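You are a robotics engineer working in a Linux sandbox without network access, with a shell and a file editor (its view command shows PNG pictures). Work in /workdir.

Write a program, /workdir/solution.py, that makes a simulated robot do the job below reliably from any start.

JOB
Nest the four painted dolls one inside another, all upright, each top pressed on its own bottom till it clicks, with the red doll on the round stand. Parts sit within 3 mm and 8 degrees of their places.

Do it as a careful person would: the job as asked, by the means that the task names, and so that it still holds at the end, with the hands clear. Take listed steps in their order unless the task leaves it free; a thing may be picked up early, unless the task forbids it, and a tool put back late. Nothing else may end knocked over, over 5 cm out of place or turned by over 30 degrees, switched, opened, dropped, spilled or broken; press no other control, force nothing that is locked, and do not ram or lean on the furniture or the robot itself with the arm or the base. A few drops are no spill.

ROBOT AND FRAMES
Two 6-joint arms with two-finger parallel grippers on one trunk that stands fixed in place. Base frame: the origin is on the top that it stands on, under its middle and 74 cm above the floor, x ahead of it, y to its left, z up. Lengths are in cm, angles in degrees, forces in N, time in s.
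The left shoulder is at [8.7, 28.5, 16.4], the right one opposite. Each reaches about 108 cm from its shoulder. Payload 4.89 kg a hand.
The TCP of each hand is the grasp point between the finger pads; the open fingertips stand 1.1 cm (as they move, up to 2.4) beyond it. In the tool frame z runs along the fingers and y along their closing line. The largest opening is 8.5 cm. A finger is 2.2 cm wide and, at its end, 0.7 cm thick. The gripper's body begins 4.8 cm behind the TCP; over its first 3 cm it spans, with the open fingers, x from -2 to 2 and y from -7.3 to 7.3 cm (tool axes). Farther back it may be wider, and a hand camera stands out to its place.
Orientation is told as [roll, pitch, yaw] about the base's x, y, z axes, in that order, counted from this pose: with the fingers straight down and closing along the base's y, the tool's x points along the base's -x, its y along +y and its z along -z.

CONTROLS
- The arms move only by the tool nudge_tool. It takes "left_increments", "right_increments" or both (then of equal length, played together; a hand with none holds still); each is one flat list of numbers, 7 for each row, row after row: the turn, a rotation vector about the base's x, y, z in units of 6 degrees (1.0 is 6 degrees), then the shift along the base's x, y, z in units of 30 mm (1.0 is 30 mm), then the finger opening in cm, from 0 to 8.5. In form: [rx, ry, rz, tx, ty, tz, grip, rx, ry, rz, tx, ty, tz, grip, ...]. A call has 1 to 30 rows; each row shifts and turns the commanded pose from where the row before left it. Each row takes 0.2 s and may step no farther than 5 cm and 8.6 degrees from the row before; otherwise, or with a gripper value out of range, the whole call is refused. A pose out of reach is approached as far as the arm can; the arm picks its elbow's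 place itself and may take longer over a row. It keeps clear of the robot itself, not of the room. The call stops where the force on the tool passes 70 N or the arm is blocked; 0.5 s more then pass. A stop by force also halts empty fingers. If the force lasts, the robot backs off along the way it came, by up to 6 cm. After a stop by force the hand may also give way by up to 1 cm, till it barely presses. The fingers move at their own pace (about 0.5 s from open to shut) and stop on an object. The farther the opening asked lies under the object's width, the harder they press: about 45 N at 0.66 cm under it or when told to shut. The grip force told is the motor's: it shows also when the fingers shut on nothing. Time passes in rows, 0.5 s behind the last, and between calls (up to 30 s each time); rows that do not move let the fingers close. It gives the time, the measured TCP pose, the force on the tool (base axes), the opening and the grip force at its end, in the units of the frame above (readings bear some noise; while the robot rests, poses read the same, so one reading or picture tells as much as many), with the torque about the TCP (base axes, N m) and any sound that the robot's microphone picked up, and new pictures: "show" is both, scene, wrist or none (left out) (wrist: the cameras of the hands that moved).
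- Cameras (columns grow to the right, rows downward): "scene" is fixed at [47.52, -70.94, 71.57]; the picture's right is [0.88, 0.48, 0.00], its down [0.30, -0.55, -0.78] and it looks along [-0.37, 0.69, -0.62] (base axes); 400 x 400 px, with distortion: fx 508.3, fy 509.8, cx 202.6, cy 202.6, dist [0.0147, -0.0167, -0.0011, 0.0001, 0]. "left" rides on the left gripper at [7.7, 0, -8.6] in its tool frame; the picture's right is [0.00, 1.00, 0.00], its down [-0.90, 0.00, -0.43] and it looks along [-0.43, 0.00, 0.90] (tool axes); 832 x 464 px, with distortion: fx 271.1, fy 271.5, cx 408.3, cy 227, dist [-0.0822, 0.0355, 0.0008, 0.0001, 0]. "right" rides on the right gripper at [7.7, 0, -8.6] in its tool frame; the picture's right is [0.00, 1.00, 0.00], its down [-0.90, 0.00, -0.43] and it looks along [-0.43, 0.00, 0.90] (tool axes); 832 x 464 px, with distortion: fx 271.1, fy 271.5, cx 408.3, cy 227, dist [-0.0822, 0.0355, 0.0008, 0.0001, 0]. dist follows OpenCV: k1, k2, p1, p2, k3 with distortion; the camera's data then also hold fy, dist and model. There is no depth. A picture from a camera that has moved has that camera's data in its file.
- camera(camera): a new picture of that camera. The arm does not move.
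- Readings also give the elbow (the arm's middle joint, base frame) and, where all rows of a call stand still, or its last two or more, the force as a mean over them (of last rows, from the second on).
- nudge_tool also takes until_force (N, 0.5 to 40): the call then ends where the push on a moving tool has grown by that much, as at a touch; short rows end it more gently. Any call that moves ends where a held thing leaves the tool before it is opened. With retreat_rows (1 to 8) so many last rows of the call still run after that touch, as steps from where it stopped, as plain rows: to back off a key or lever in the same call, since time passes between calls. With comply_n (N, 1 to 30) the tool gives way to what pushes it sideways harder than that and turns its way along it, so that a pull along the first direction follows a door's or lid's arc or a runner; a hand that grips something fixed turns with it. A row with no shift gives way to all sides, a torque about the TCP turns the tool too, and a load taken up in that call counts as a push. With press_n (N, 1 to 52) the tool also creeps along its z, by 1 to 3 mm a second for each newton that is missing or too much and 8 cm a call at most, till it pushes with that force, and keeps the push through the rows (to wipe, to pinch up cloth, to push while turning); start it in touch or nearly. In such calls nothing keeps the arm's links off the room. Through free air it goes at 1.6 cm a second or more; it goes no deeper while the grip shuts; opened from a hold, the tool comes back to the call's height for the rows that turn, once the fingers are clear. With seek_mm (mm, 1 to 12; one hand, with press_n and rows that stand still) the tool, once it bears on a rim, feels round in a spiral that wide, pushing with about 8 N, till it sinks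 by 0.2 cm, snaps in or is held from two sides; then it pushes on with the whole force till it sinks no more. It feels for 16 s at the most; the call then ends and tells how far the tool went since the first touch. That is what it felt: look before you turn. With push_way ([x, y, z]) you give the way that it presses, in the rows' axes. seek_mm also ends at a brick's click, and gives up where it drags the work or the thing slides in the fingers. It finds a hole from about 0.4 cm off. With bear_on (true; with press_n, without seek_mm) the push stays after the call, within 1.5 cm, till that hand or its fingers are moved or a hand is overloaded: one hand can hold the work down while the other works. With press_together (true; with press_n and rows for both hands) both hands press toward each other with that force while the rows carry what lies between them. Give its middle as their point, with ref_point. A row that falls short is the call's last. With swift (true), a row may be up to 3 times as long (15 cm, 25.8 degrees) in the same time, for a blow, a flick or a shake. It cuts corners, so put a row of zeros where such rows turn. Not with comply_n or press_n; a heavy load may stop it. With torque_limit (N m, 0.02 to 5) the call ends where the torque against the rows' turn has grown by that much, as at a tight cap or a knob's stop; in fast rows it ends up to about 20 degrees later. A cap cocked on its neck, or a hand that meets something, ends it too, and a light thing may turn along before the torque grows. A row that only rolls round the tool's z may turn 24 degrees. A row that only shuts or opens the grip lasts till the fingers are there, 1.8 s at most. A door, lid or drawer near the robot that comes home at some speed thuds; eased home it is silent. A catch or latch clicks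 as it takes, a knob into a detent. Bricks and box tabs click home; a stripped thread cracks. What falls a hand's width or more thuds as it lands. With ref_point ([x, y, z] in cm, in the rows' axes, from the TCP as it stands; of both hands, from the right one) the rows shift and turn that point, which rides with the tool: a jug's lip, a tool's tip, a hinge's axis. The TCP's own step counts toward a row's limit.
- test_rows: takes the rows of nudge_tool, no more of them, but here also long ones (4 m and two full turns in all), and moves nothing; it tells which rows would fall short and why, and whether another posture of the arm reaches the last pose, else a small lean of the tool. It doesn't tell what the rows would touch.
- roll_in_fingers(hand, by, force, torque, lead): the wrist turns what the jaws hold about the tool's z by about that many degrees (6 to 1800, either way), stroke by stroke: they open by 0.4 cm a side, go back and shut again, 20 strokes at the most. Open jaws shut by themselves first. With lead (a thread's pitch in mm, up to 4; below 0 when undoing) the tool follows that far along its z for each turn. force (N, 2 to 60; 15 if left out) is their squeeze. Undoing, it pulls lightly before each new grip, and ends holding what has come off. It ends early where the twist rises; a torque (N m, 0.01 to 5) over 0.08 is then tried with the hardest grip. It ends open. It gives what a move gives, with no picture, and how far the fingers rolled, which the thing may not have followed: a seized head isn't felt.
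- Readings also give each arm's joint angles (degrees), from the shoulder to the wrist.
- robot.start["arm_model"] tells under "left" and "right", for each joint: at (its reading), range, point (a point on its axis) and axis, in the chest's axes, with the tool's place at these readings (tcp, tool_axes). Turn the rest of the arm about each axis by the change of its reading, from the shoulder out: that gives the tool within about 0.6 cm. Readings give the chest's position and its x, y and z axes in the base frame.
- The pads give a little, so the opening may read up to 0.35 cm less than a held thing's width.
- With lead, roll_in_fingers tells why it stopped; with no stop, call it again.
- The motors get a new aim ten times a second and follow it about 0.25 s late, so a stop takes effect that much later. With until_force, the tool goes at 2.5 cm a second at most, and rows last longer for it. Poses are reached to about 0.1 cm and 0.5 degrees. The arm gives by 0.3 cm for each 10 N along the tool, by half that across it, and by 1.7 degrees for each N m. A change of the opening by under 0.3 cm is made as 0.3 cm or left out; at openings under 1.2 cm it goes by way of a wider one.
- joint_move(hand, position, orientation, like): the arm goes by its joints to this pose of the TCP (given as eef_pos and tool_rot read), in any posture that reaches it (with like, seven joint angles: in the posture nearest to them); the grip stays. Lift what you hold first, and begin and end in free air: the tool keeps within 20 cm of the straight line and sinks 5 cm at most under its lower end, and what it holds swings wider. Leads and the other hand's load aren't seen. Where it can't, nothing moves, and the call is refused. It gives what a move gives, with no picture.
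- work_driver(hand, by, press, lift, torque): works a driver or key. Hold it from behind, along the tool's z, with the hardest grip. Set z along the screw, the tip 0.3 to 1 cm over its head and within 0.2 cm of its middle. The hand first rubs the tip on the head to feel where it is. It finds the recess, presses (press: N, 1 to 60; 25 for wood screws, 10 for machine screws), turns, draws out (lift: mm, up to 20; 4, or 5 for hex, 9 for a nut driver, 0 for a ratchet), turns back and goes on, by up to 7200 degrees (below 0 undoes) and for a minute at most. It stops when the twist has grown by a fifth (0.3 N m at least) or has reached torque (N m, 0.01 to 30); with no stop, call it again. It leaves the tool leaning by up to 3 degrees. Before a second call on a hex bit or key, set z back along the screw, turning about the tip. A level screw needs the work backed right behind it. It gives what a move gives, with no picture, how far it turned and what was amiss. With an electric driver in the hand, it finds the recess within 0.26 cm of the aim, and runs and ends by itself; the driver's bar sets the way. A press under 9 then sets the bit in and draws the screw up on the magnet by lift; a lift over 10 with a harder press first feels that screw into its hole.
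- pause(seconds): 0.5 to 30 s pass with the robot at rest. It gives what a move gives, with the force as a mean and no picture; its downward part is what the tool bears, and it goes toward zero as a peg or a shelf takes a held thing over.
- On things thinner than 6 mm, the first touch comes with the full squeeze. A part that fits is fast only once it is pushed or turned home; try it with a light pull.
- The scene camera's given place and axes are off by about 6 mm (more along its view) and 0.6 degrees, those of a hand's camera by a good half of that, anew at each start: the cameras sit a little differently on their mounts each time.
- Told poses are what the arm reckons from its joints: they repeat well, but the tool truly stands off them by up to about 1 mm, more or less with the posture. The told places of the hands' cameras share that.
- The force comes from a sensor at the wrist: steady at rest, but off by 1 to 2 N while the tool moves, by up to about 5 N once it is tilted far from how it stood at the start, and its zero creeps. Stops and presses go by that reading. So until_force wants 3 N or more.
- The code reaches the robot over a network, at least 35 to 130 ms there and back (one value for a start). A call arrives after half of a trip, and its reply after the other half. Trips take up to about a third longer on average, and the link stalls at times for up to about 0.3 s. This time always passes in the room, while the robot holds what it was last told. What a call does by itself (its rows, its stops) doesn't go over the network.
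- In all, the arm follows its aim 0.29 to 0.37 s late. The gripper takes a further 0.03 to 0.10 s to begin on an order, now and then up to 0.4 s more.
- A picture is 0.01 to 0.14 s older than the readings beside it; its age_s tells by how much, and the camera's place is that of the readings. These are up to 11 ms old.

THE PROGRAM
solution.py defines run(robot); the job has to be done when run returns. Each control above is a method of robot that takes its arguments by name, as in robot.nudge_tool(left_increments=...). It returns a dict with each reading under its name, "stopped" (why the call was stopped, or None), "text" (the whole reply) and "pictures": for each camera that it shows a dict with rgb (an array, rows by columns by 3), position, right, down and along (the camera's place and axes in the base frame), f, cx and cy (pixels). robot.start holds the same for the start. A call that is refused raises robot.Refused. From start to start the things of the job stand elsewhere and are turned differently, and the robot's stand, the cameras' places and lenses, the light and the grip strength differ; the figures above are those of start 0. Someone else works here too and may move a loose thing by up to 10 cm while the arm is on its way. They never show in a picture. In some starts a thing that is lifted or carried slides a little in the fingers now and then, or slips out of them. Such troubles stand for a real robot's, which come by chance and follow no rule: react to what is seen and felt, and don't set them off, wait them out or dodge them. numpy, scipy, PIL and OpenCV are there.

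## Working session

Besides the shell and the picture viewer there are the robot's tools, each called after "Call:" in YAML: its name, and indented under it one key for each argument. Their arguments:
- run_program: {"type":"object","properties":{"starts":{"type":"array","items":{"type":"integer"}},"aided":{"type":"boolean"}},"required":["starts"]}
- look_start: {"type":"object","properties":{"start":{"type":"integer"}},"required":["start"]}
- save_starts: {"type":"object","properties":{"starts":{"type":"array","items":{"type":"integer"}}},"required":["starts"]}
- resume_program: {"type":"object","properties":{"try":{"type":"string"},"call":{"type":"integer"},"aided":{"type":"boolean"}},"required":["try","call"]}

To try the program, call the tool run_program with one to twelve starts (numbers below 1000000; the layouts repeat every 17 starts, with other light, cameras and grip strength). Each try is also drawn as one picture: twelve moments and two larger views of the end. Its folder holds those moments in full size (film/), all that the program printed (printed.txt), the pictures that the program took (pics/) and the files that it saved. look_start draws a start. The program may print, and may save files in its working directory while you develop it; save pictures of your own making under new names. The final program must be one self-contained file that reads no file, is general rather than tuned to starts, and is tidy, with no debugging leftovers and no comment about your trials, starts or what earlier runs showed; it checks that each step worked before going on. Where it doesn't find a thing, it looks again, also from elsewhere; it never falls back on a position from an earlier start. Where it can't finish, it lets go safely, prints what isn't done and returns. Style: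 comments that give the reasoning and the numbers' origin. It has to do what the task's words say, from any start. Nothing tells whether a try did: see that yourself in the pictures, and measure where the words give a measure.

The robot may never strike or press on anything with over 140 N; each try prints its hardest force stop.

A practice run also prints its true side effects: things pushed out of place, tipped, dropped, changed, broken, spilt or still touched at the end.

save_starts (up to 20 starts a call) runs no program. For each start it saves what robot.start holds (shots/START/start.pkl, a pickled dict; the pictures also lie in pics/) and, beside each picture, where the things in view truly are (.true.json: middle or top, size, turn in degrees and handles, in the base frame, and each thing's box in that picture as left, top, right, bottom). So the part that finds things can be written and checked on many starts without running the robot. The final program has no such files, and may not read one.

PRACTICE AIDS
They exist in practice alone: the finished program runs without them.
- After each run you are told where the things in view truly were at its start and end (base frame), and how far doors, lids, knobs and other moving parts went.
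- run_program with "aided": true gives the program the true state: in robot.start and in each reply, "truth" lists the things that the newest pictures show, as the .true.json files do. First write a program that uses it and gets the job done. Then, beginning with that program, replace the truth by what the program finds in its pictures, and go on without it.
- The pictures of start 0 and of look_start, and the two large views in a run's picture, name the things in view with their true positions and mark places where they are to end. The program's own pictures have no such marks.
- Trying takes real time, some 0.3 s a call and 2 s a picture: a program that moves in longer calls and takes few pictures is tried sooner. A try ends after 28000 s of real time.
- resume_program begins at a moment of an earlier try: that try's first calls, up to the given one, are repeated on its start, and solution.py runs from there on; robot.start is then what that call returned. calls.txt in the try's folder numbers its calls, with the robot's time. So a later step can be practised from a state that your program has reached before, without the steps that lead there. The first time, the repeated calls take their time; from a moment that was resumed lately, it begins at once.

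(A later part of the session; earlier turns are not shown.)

Call:
run_program:
  starts: [0,7,2,20,21,22,23,25,27,28,29,30]
  aided: true

```text
start 0: the program ran to its end; ended at 40 s after 29 calls; force stops 0; side effects: none; picture: runs/008_start0/film.png
truly, at the start (base frame, cm): red doll bottom middle [34.9, 6.0, 2.7], turned -97.0 degrees; blue doll bottom middle [26.9, 2.2, 2.2], turned 79.0 degrees; green doll bottom middle [23.4, 28.6, 1.6], turned 115.0 degrees; little yellow doll middle [-7.2, 37.2, 2.0], turned 125.0 degrees; green doll top middle [28.0, -14.3, 1.9], turned 82.0 degrees; blue doll top middle [1.1, 17.8, 2.7], turned 45.0 degrees; red doll top middle [9.3, -5.3, 3.4], turned 163.0 degrees; painted wooden egg middle [55.0, 58.0, 3.5], turned -90.0 degrees; paint brush middle [56.0, -26.0, 0.6], turned -15.0 degrees; paint pot middle [55.0, -40.0, 2.6], turned -90.0 degrees
truly, at the end (base frame, cm): red doll bottom middle [37.5, -3.4, 2.7], turned -98.0 degrees; blue doll bottom middle [26.9, 2.2, 2.2], turned 79.0 degrees; green doll bottom middle [23.4, 28.6, 1.6], turned 115.0 degrees; green doll top middle [28.0, -14.3, 1.9], turned 82.0 degrees; blue doll top middle [1.1, 17.8, 2.7], turned 45.0 degrees; red doll top middle [9.3, -5.3, 3.4], turned 163.0 degrees; paint pot middle [55.0, -40.0, 2.6], turned -90.0 degrees; painted wooden egg middle [55.0, 58.0, 3.5], turned -90.0 degrees; paint brush middle [56.0, -26.0, 0.6], turned -15.0 degrees

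start 7: the program ran to its end; ended at 40 s after 29 calls; force stops 0; side effects: none; picture: runs/008_start7/film.png
truly, at the start (base frame, cm): red doll bottom middle [34.3, 26.1, 2.7], turned -29.0 degrees; blue doll bottom middle [19.2, 10.6, 2.2], turned 68.0 degrees; green doll bottom middle [15.7, -6.4, 1.6], turned -98.0 degrees; little yellow doll middle [31.7, 6.4, 2.0], turned 106.0 degrees; green doll top middle [8.3, -28.9, 1.9], turned -49.0 degrees; blue doll top middle [24.9, 22.6, 2.7], turned -151.0 degrees; red doll top middle [42.2, -23.2, 3.4], turned -12.0 degrees; paint pot middle [65.0, -50.0, 2.6], turned -90.0 degrees; paint brush middle [66.0, -36.0, 0.6], turned -15.0 degrees
truly, at the end (base frame, cm): red doll bottom middle [34.3, 26.1, 2.7], turned -29.0 degrees; blue doll bottom middle [19.2, 10.6, 2.2], turned 68.0 degrees; green doll bottom middle [15.7, -6.4, 1.6], turned -98.0 degrees; little yellow doll middle [31.7, 6.4, 2.0], turned 106.0 degrees; green doll top middle [8.3, -28.9, 1.9], turned -49.0 degrees; blue doll top middle [24.9, 22.6, 2.7], turned -151.0 degrees; red doll top middle [42.2, -23.2, 3.4], turned -12.0 degrees; painted wooden egg middle [65.0, 48.0, 3.5], turned -90.0 degrees; paint pot middle [65.0, -50.0, 2.6], turned -90.0 degrees; paint brush middle [66.0, -36.0, 0.6], turned -15.0 degrees

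start 2: the program ran to its end; ended at 42 s after 29 calls; force stops 0; side effects: none; picture: runs/008_start2/film.png
truly, at the start (base frame, cm): red doll bottom middle [36.9, -18.3, 2.7], turned -26.0 degrees; blue doll bottom middle [34.9, 30.6, 2.2], turned 7.0 degrees; green doll bottom middle [9.2, 5.0, 1.6], turned 1.0 degrees; little yellow doll middle [18.3, 1.5, 2.0], turned -16.0 degrees; green doll top middle [33.8, 42.0, 1.9], turned -133.0 degrees; blue doll top middle [27.2, -6.9, 2.7], turned -94.0 degrees; red doll top middle [25.5, 41.1, 3.4], turned -7.0 degrees
truly, at the end (base frame, cm): red doll bottom middle [36.9, -18.3, 2.7], turned -26.0 degrees; blue doll bottom middle [34.9, 30.6, 2.2], turned 7.0 degrees; green doll bottom middle [9.2, 5.0, 1.6], turned 1.0 degrees; little yellow doll middle [18.3, 1.5, 2.0], turned -16.0 degrees; green doll top middle [33.8, 42.0, 1.9], turned -133.0 degrees; blue doll top middle [27.2, -6.9, 2.7], turned -94.0 degrees; red doll top middle [25.5, 41.1, 3.4], turned -7.0 degrees

start 20: the program ran to its end; ended at 41 s after 29 calls; force stops 0; side effects: none; picture: runs/008_start20/film.png
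truly, at the start (base frame, cm): red doll bottom middle [28.2, 25.4, 2.7], turned 23.0 degrees; blue doll bottom middle [22.2, -9.9, 2.2], turned 64.0 degrees; green doll bottom middle [22.1, -22.9, 1.6], turned 37.0 degrees; little yellow doll middle [22.5, 18.2, 2.0], turned -18.0 degrees; green doll top middle [31.9, 17.4, 1.9], turned 10.0 degrees; blue doll top middle [25.1, -1.7, 2.7], turned 36.0 degrees; red doll top middle [45.9, 16.3, 3.4], turned 41.0 degrees; paint brush middle [28.3, 65.1, 0.6], turned 120.0 degrees; paint pot middle [38.9, 74.2, 2.6], turned 45.0 degrees
truly, at the end (base frame, cm): red doll bottom middle [28.2, 25.4, 2.7], turned 23.0 degrees; blue doll bottom middle [22.2, -9.9, 2.2], turned 64.0 degrees; green doll bottom middle [22.1, -22.9, 1.6], turned 37.0 degrees; little yellow doll middle [22.5, 18.2, 2.0], turned -18.0 degrees; green doll top middle [31.9, 17.4, 1.9], turned 10.0 degrees; blue doll top middle [25.1, -1.7, 2.7], turned 36.0 degrees; red doll top middle [45.9, 16.3, 3.4], turned 41.0 degrees

start 21: the program ran to its end; ended at 40 s after 29 calls; force stops 0; side effects: none; picture: runs/008_start21/film.png
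truly, at the start (base frame, cm): red doll bottom middle [13.4, -15.7, 2.7], turned -62.0 degrees; blue doll bottom middle [32.8, 36.8, 2.2], turned -170.0 degrees; green doll bottom middle [23.6, 18.5, 1.6], turned 180.0 degrees; little yellow doll middle [16.7, 3.6, 2.0], turned 153.0 degrees; green doll top middle [43.0, 2.0, 1.9], turned -146.0 degrees; blue doll top middle [29.9, -1.4, 2.7], turned -113.0 degrees; red doll top middle [35.8, 26.5, 3.4], turned 171.0 degrees; paint brush middle [28.3, 65.1, 0.6], turned 120.0 degrees; paint pot middle [38.9, 74.2, 2.6], turned 45.0 degrees
truly, at the end (base frame, cm): red doll bottom middle [13.4, -15.7, 2.7], turned -62.0 degrees; blue doll bottom middle [32.8, 36.8, 2.2], turned -170.0 degrees; green doll bottom middle [23.6, 18.5, 1.6], turned 180.0 degrees; little yellow doll middle [16.7, 3.6, 2.0], turned 153.0 degrees; green doll top middle [43.0, 2.0, 1.9], turned -146.0 degrees; blue doll top middle [29.9, -1.4, 2.7], turned -113.0 degrees; red doll top middle [35.8, 26.5, 3.4], turned 171.0 degrees

start 22: the program ran to its end; ended at 38 s after 29 calls; force stops 0; side effects: none; picture: runs/008_start22/film.png
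truly, at the start (base frame, cm): red doll bottom middle [19.5, -11.6, 2.7], turned -12.0 degrees; blue doll bottom middle [32.6, -11.1, 2.2], turned -109.0 degrees; green doll bottom middle [46.1, -28.5, 1.6], turned -81.0 degrees; little yellow doll middle [16.9, -25.4, 2.0], turned -65.0 degrees; green doll top middle [42.4, 27.8, 1.9], turned 19.0 degrees; blue doll top middle [38.1, -18.8, 2.7], turned 70.0 degrees; red doll top middle [29.8, 19.6, 3.4], turned -13.0 degrees
truly, at the end (base frame, cm): red doll bottom middle [19.5, -11.6, 2.7], turned -12.0 degrees; blue doll bottom middle [32.6, -11.1, 2.2], turned -109.0 degrees; green doll bottom middle [46.1, -28.5, 1.6], turned -81.0 degrees; little yellow doll middle [16.9, -25.4, 2.0], turned -65.0 degrees; green doll top middle [42.4, 27.8, 1.9], turned 19.0 degrees; blue doll top middle [38.1, -18.8, 2.7], turned 70.0 degrees; red doll top middle [29.8, 19.6, 3.4], turned -13.0 degrees

start 23: the program ran to its end; ended at 40 s after 29 calls; force stops 0; side effects: none; picture: runs/008_start23/film.png
truly, at the start (base frame, cm): red doll bottom middle [25.3, -12.4, 2.7], turned 63.0 degrees; blue doll bottom middle [40.2, 11.2, 2.2], turned -147.0 degrees; green doll bottom middle [10.9, 0.7, 1.6], turned -34.0 degrees; little yellow doll middle [5.1, 11.5, 2.0], turned 53.0 degrees; green doll top middle [33.0, -2.9, 1.9], turned -24.0 degrees; blue doll top middle [10.5, -23.7, 2.7], turned 179.0 degrees; red doll top middle [19.7, 36.7, 3.4], turned -1.0 degrees
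truly, at the end (base frame, cm): red doll bottom middle [25.3, -12.4, 2.7], turned 63.0 degrees; blue doll bottom middle [40.2, 11.2, 2.2], turned -147.0 degrees; green doll bottom middle [10.9, 0.7, 1.6], turned -34.0 degrees; little yellow doll middle [5.1, 11.5, 2.0], turned 53.0 degrees; green doll top middle [33.0, -2.9, 1.9], turned -24.0 degrees; blue doll top middle [10.5, -23.7, 2.7], turned 179.0 degrees; red doll top middle [19.7, 36.7, 3.4], turned -1.0 degrees

start 25: the program ran to its end; ended at 40 s after 29 calls; force stops 0; side effects: none; picture: runs/008_start25/film.png
truly, at the start (base frame, cm): red doll bottom middle [38.1, 8.0, 2.7], turned -127.0 degrees; blue doll bottom middle [50.5, 5.2, 2.2], turned -75.0 degrees; green doll bottom middle [29.9, -20.2, 1.6], turned 16.0 degrees; little yellow doll middle [16.7, 0.7, 2.0], turned 16.0 degrees; green doll top middle [39.1, 24.8, 1.9], turned -27.0 degrees; blue doll top middle [11.5, -10.8, 2.7], turned 123.0 degrees; red doll top middle [28.3, 21.7, 3.4], turned 73.0 degrees; paint pot middle [31.8, 67.2, 2.6], turned 45.0 degrees; paint brush middle [21.2, 58.0, 0.6], turned 120.0 degrees
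truly, at the end (base frame, cm): red doll bottom middle [38.1, 8.0, 2.7], turned -127.0 degrees; blue doll bottom middle [50.5, 5.2, 2.2], turned -75.0 degrees; green doll bottom middle [29.9, -20.2, 1.6], turned 16.0 degrees; little yellow doll middle [16.7, 0.7, 2.0], turned 16.0 degrees; green doll top middle [39.1, 24.8, 1.9], turned -27.0 degrees; blue doll top middle [11.5, -10.8, 2.7], turned 123.0 degrees; red doll top middle [28.3, 21.7, 3.4], turned 73.0 degrees

start 27: the program ran to its end; ended at 41 s after 29 calls; force stops 0; side effects: none; picture: runs/008_start27/film.png
truly, at the start (base frame, cm): red doll bottom middle [16.6, -2.0, 2.7], turned -7.0 degrees; blue doll bottom middle [40.4, 19.4, 2.2], turned 106.0 degrees; green doll bottom middle [41.8, 2.3, 1.6], turned -162.0 degrees; little yellow doll middle [26.6, -0.9, 2.0], turned 51.0 degrees; green doll top middle [30.4, 30.5, 1.9], turned 84.0 degrees; blue doll top middle [40.7, -22.8, 2.7], turned 13.0 degrees; red doll top middle [28.3, 21.4, 3.4], turned -54.0 degrees
truly, at the end (base frame, cm): red doll bottom middle [16.6, -2.0, 2.7], turned -7.0 degrees; blue doll bottom middle [40.4, 19.4, 2.2], turned 106.0 degrees; green doll bottom middle [41.8, 2.3, 1.6], turned -162.0 degrees; little yellow doll middle [26.6, -0.9, 2.0], turned 51.0 degrees; green doll top middle [30.4, 30.5, 1.9], turned 84.0 degrees; blue doll top middle [40.7, -22.8, 2.7], turned 13.0 degrees; red doll top middle [28.3, 21.4, 3.4], turned -54.0 degrees

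start 28: the program ran to its end; ended at 39 s after 29 calls; force stops 0; side effects: none; picture: runs/008_start28/film.png
truly, at the start (base frame, cm): red doll bottom middle [26.7, 28.7, 2.7], turned -139.0 degrees; blue doll bottom middle [31.0, 41.8, 2.2], turned -89.0 degrees; green doll bottom middle [29.7, -4.7, 1.6], turned 60.0 degrees; little yellow doll middle [25.3, 7.6, 2.0], turned 143.0 degrees; green doll top middle [31.8, 4.1, 1.9], turned 16.0 degrees; blue doll top middle [44.0, -3.0, 2.7], turned -171.0 degrees; red doll top middle [37.4, 24.0, 3.4], turned -123.0 degrees
truly, at the end (base frame, cm): red doll bottom middle [26.7, 28.7, 2.7], turned -139.0 degrees; blue doll bottom middle [31.0, 41.8, 2.2], turned -89.0 degrees; green doll bottom middle [29.7, -4.7, 1.6], turned 60.0 degrees; little yellow doll middle [25.3, 7.6, 2.0], turned 143.0 degrees; green doll top middle [31.8, 4.1, 1.9], turned 16.0 degrees; blue doll top middle [44.0, -3.0, 2.7], turned -171.0 degrees; red doll top middle [37.4, 24.0, 3.4], turned -123.0 degrees

start 29: the program ran to its end; ended at 41 s after 29 calls; force stops 0; side effects: none; picture: runs/008_start29/film.png
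truly, at the start (base frame, cm): red doll bottom middle [22.8, 9.8, 2.7], turned -94.0 degrees; blue doll bottom middle [29.6, 21.7, 2.2], turned -98.0 degrees; green doll bottom middle [36.8, 14.6, 1.6], turned 37.0 degrees; little yellow doll middle [9.1, -6.0, 2.0], turned -52.0 degrees; green doll top middle [39.8, 21.2, 1.9], turned -72.0 degrees; blue doll top middle [34.4, -20.5, 2.7], turned 166.0 degrees; red doll top middle [44.9, -7.4, 3.4], turned -143.0 degrees
truly, at the end (base frame, cm): red doll bottom middle [22.8, 9.8, 2.7], turned -94.0 degrees; blue doll bottom middle [29.6, 21.7, 2.2], turned -98.0 degrees; green doll bottom middle [36.8, 14.6, 1.6], turned 37.0 degrees; little yellow doll middle [9.1, -6.0, 2.0], turned -52.0 degrees; green doll top middle [39.8, 21.2, 1.9], turned -72.0 degrees; blue doll top middle [34.4, -20.5, 2.7], turned 166.0 degrees; red doll top middle [44.9, -7.4, 3.4], turned -143.0 degrees

start 30: the program ran to its end; ended at 39 s after 29 calls; force stops 0; side effects: none; picture: runs/008_start30/film.png
truly, at the start (base frame, cm): red doll bottom middle [52.2, -23.6, 2.7], turned 154.0 degrees; blue doll bottom middle [35.0, -16.4, 2.2], turned 143.0 degrees; green doll bottom middle [24.6, 0.2, 1.6], turned -63.0 degrees; little yellow doll middle [24.9, -13.9, 2.0], turned -56.0 degrees; green doll top middle [18.1, 3.3, 1.9], turned 14.0 degrees; blue doll top middle [14.5, -22.1, 2.7], turned -80.0 degrees; red doll top middle [29.0, 21.9, 3.4], turned -63.0 degrees
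truly, at the end (base frame, cm): red doll bottom middle [52.2, -23.6, 2.7], turned 154.0 degrees; blue doll bottom middle [35.0, -16.4, 2.2], turned 143.0 degrees; green doll bottom middle [24.6, 0.2, 1.6], turned -63.0 degrees; little yellow doll middle [24.9, -13.9, 2.0], turned -56.0 degrees; green doll top middle [18.1, 3.3, 1.9], turned 14.0 degrees; blue doll top middle [14.5, -22.1, 2.7], turned -80.0 degrees; red doll top middle [29.0, 21.9, 3.4], turned -63.0 degrees
```

```bash
cd /workdir; ls runs; df -h . | tail -1; du -sh runs
```

```text
002_start9
003_start1
004_start1
005_start16
006_start0
007_start0
008_start0
008_start2
008_start20
008_start21
008_start22
008_start23
008_start25
008_start27
008_start28
008_start29
008_start30
008_start7
/dev/vda        252G  1.9G   80G   3% /
520M	runs
```

```bash
cd /workdir/dev; cat > mont.py <<'EOF'
import pickle,glob,cv2,numpy as np
ims=[];ns=[]
for d in sorted(glob.glob('../runs/008_*')):
    L=pickle.load(open(d+'/log.pkl','rb'))
    for k in (3,7):
        a,c,o=L[k]; im=o['pictures'][c]['rgb']
        t=np.median(im[:270,150:680].reshape(-1,3),0); print(d[-8:],c,t,np.median(L[k+1][2]['pictures'][c]['rgb'][:270,150:680].reshape(-1,3),0))
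    a,c,o=L[3]; ims.append(o['pictures'][c]['rgb'][60:350,160:660,::-1])
cv2.imwrite('/tmp/a.png',np.vstack([np.hstack(ims[i*3:i*3+3]) for i in range(4)]))
EOF
python3 mont.py
```

```text
8_start0 left [141. 163. 131.] [142. 166. 132.]
8_start0 right [139. 155. 120.] [135. 149. 115.]
8_start2 left [141. 160. 122.] [152. 173. 133.]
8_start2 right [127. 145. 111.] [132. 150. 118.]
_start20 left [146. 168. 128.] [143. 163. 126.]
_start20 right [122. 139. 105.] [122. 136. 105.]
_start21 left [106. 123.  93.] [114. 131. 101.]
_start21 right [126. 148. 113.] [147. 171. 135.]
_start22 left [148. 167. 123.] [161. 178. 132.]
_start22 right [137. 157. 122.] [155. 176. 140.]
_start23 left [141. 164. 123.] [149. 171. 130.]
_start23 right [140. 159. 119.] [152. 172. 131.]
_start25 left [148. 173. 139.] [132. 151. 120.]
_start25 right [142. 160. 126.] [147. 164. 132.]
_start27 left [135. 166. 136.] [144. 174. 143.]
_start27 right [149. 172. 139.] [166. 191. 158.]
_start28 left [129. 145. 108.] [132. 146. 111.]
_start28 right [132. 149. 111.] [140. 156. 119.]
_start29 left [124. 142. 108.] [130. 144. 109.]
_start29 right [133. 158. 125.] [142. 168. 136.]
_start30 left [113. 133. 103.] [131. 148. 114.]
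_start30 right [101. 119.  91.] [104. 119.  92.]
8_start7 left [137. 161. 126.] [117. 135. 106.]
8_start7 right [150. 169. 129.] [129. 144. 109.]
```

View /tmp/a.png

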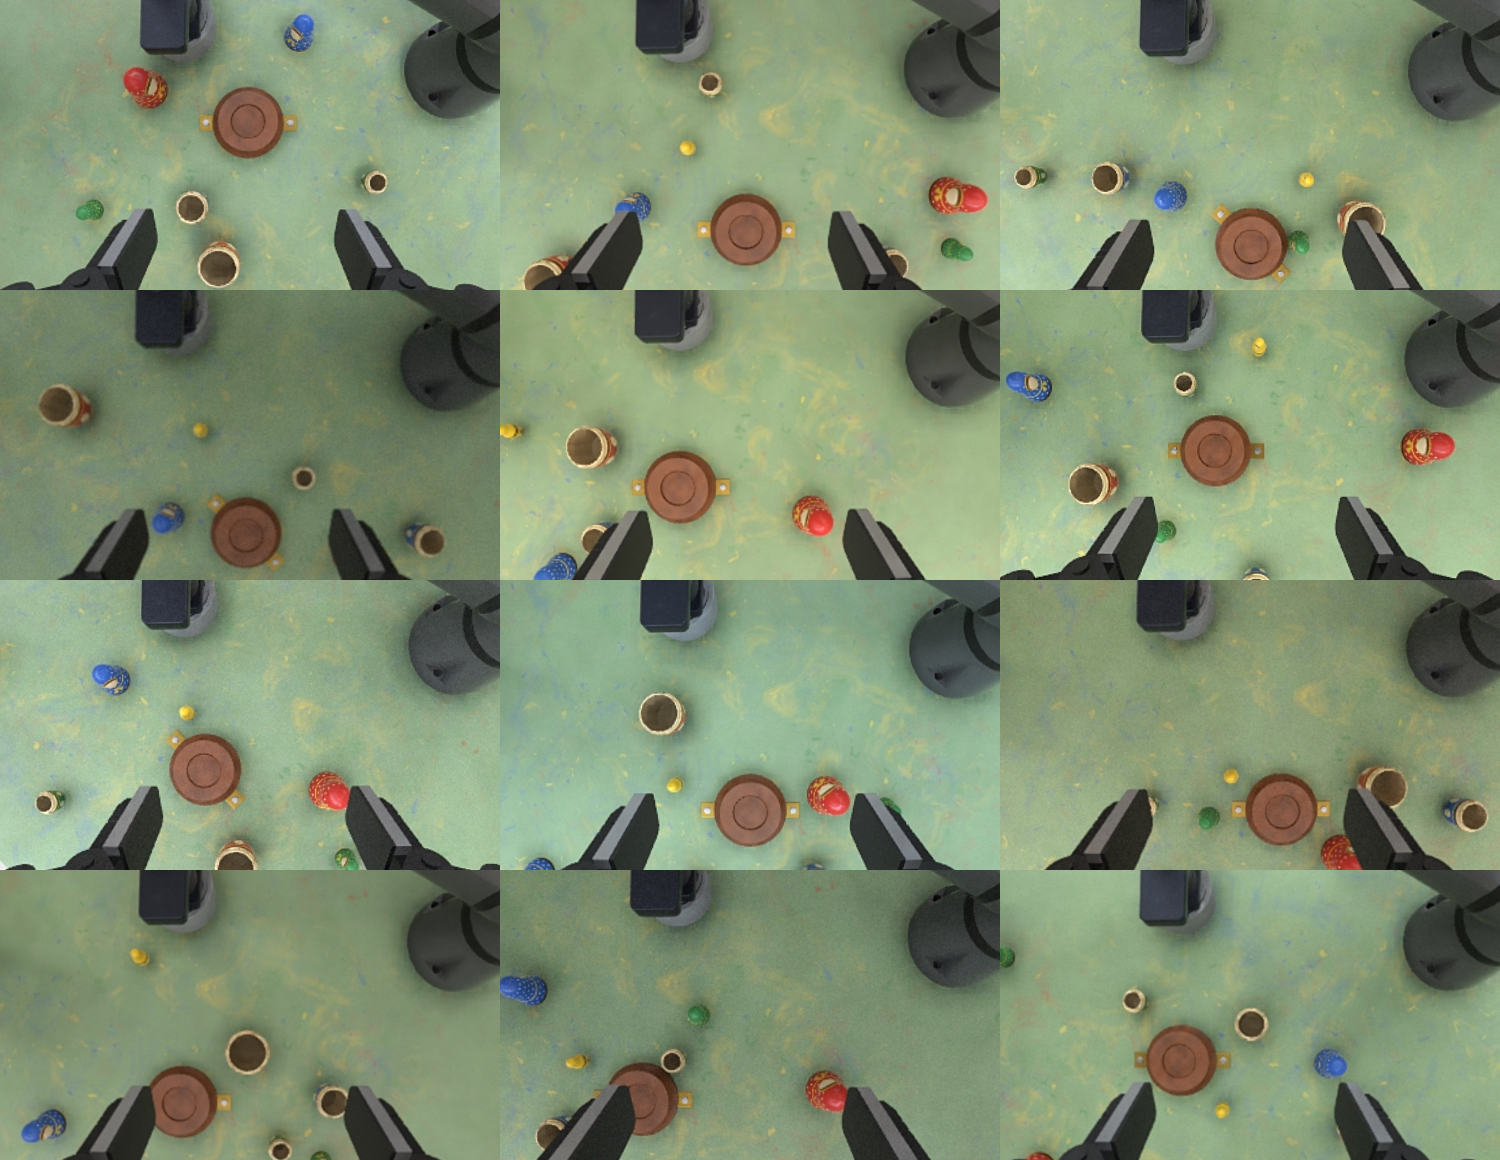

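```bash
cd /workdir/dev; cat > chroma.py <<'EOF'
import pickle,glob,cv2,numpy as np
P=[];Q=[]
for d in sorted(glob.glob('../runs/008_*')):
    for a,c,o in pickle.load(open(d+'/log.pkl','rb')):
        if c=='scene': continue
        im=cv2.GaussianBlur(o['pictures'][c]['rgb'].astype(np.float32),(0,0),.7)
        t=np.median(im[:270,150:680].reshape(-1,3),0); n=(im+4)/(t+4)
        m=np.zeros(im.shape[:2],bool)
        for th in o['truth']:
            if 'box' in th and 'doll' in th['name']:
                b=np.clip(th['box'],0,900); m[b[1]:b[3],b[0]:b[2]]=True
        P.append(n[m]); Q.append(n[~m][::7])
rows=[]
for X in (np.vstack(P),np.vstack(Q)):
    l=np.log(X); u=l[:,0]-l[:,1]; v=l[:,2]-l[:,1]; L=X.mean(1); ims=[]
    for lo,hi in[(0,.3),(.3,.55),(.55,.9),(.9,3)]:
        k=(L>lo)&(L<=hi); i=np.clip(((u[k]+1.5)*100).astype(int),0,379); j=np.clip(((v[k]+2)*100).astype(int),0,379)
        h=np.zeros((380,380)); np.add.at(h,(j,i),1); col=np.zeros((380,380,3)); np.add.at(col,(j,i),X[k]/X[k].max(1)[:,None]*[135,155,120])
        im=(col/np.maximum(h,1)[...,None]*1.6*np.clip(np.log1p(h)/5,0,1)[...,None]).clip(0,255).astype(np.uint8)[:,:,::-1].copy()
        for g in range(0,380,50): im[g,::3]=110; im[::3,g]=110; cv2.putText(im,f'{g/100-1.5:.1f}',(g,10),0,.35,(255,255,255)); cv2.putText(im,f'{g/100-2:.1f}',(0,g),0,.35,(255,255,255))
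        ims.append(im)
    rows.append(np.hstack(ims))
cv2.imwrite('/tmp/a.png',np.vstack(rows))
EOF
python3 chroma.py
```

```text
(no output)
```

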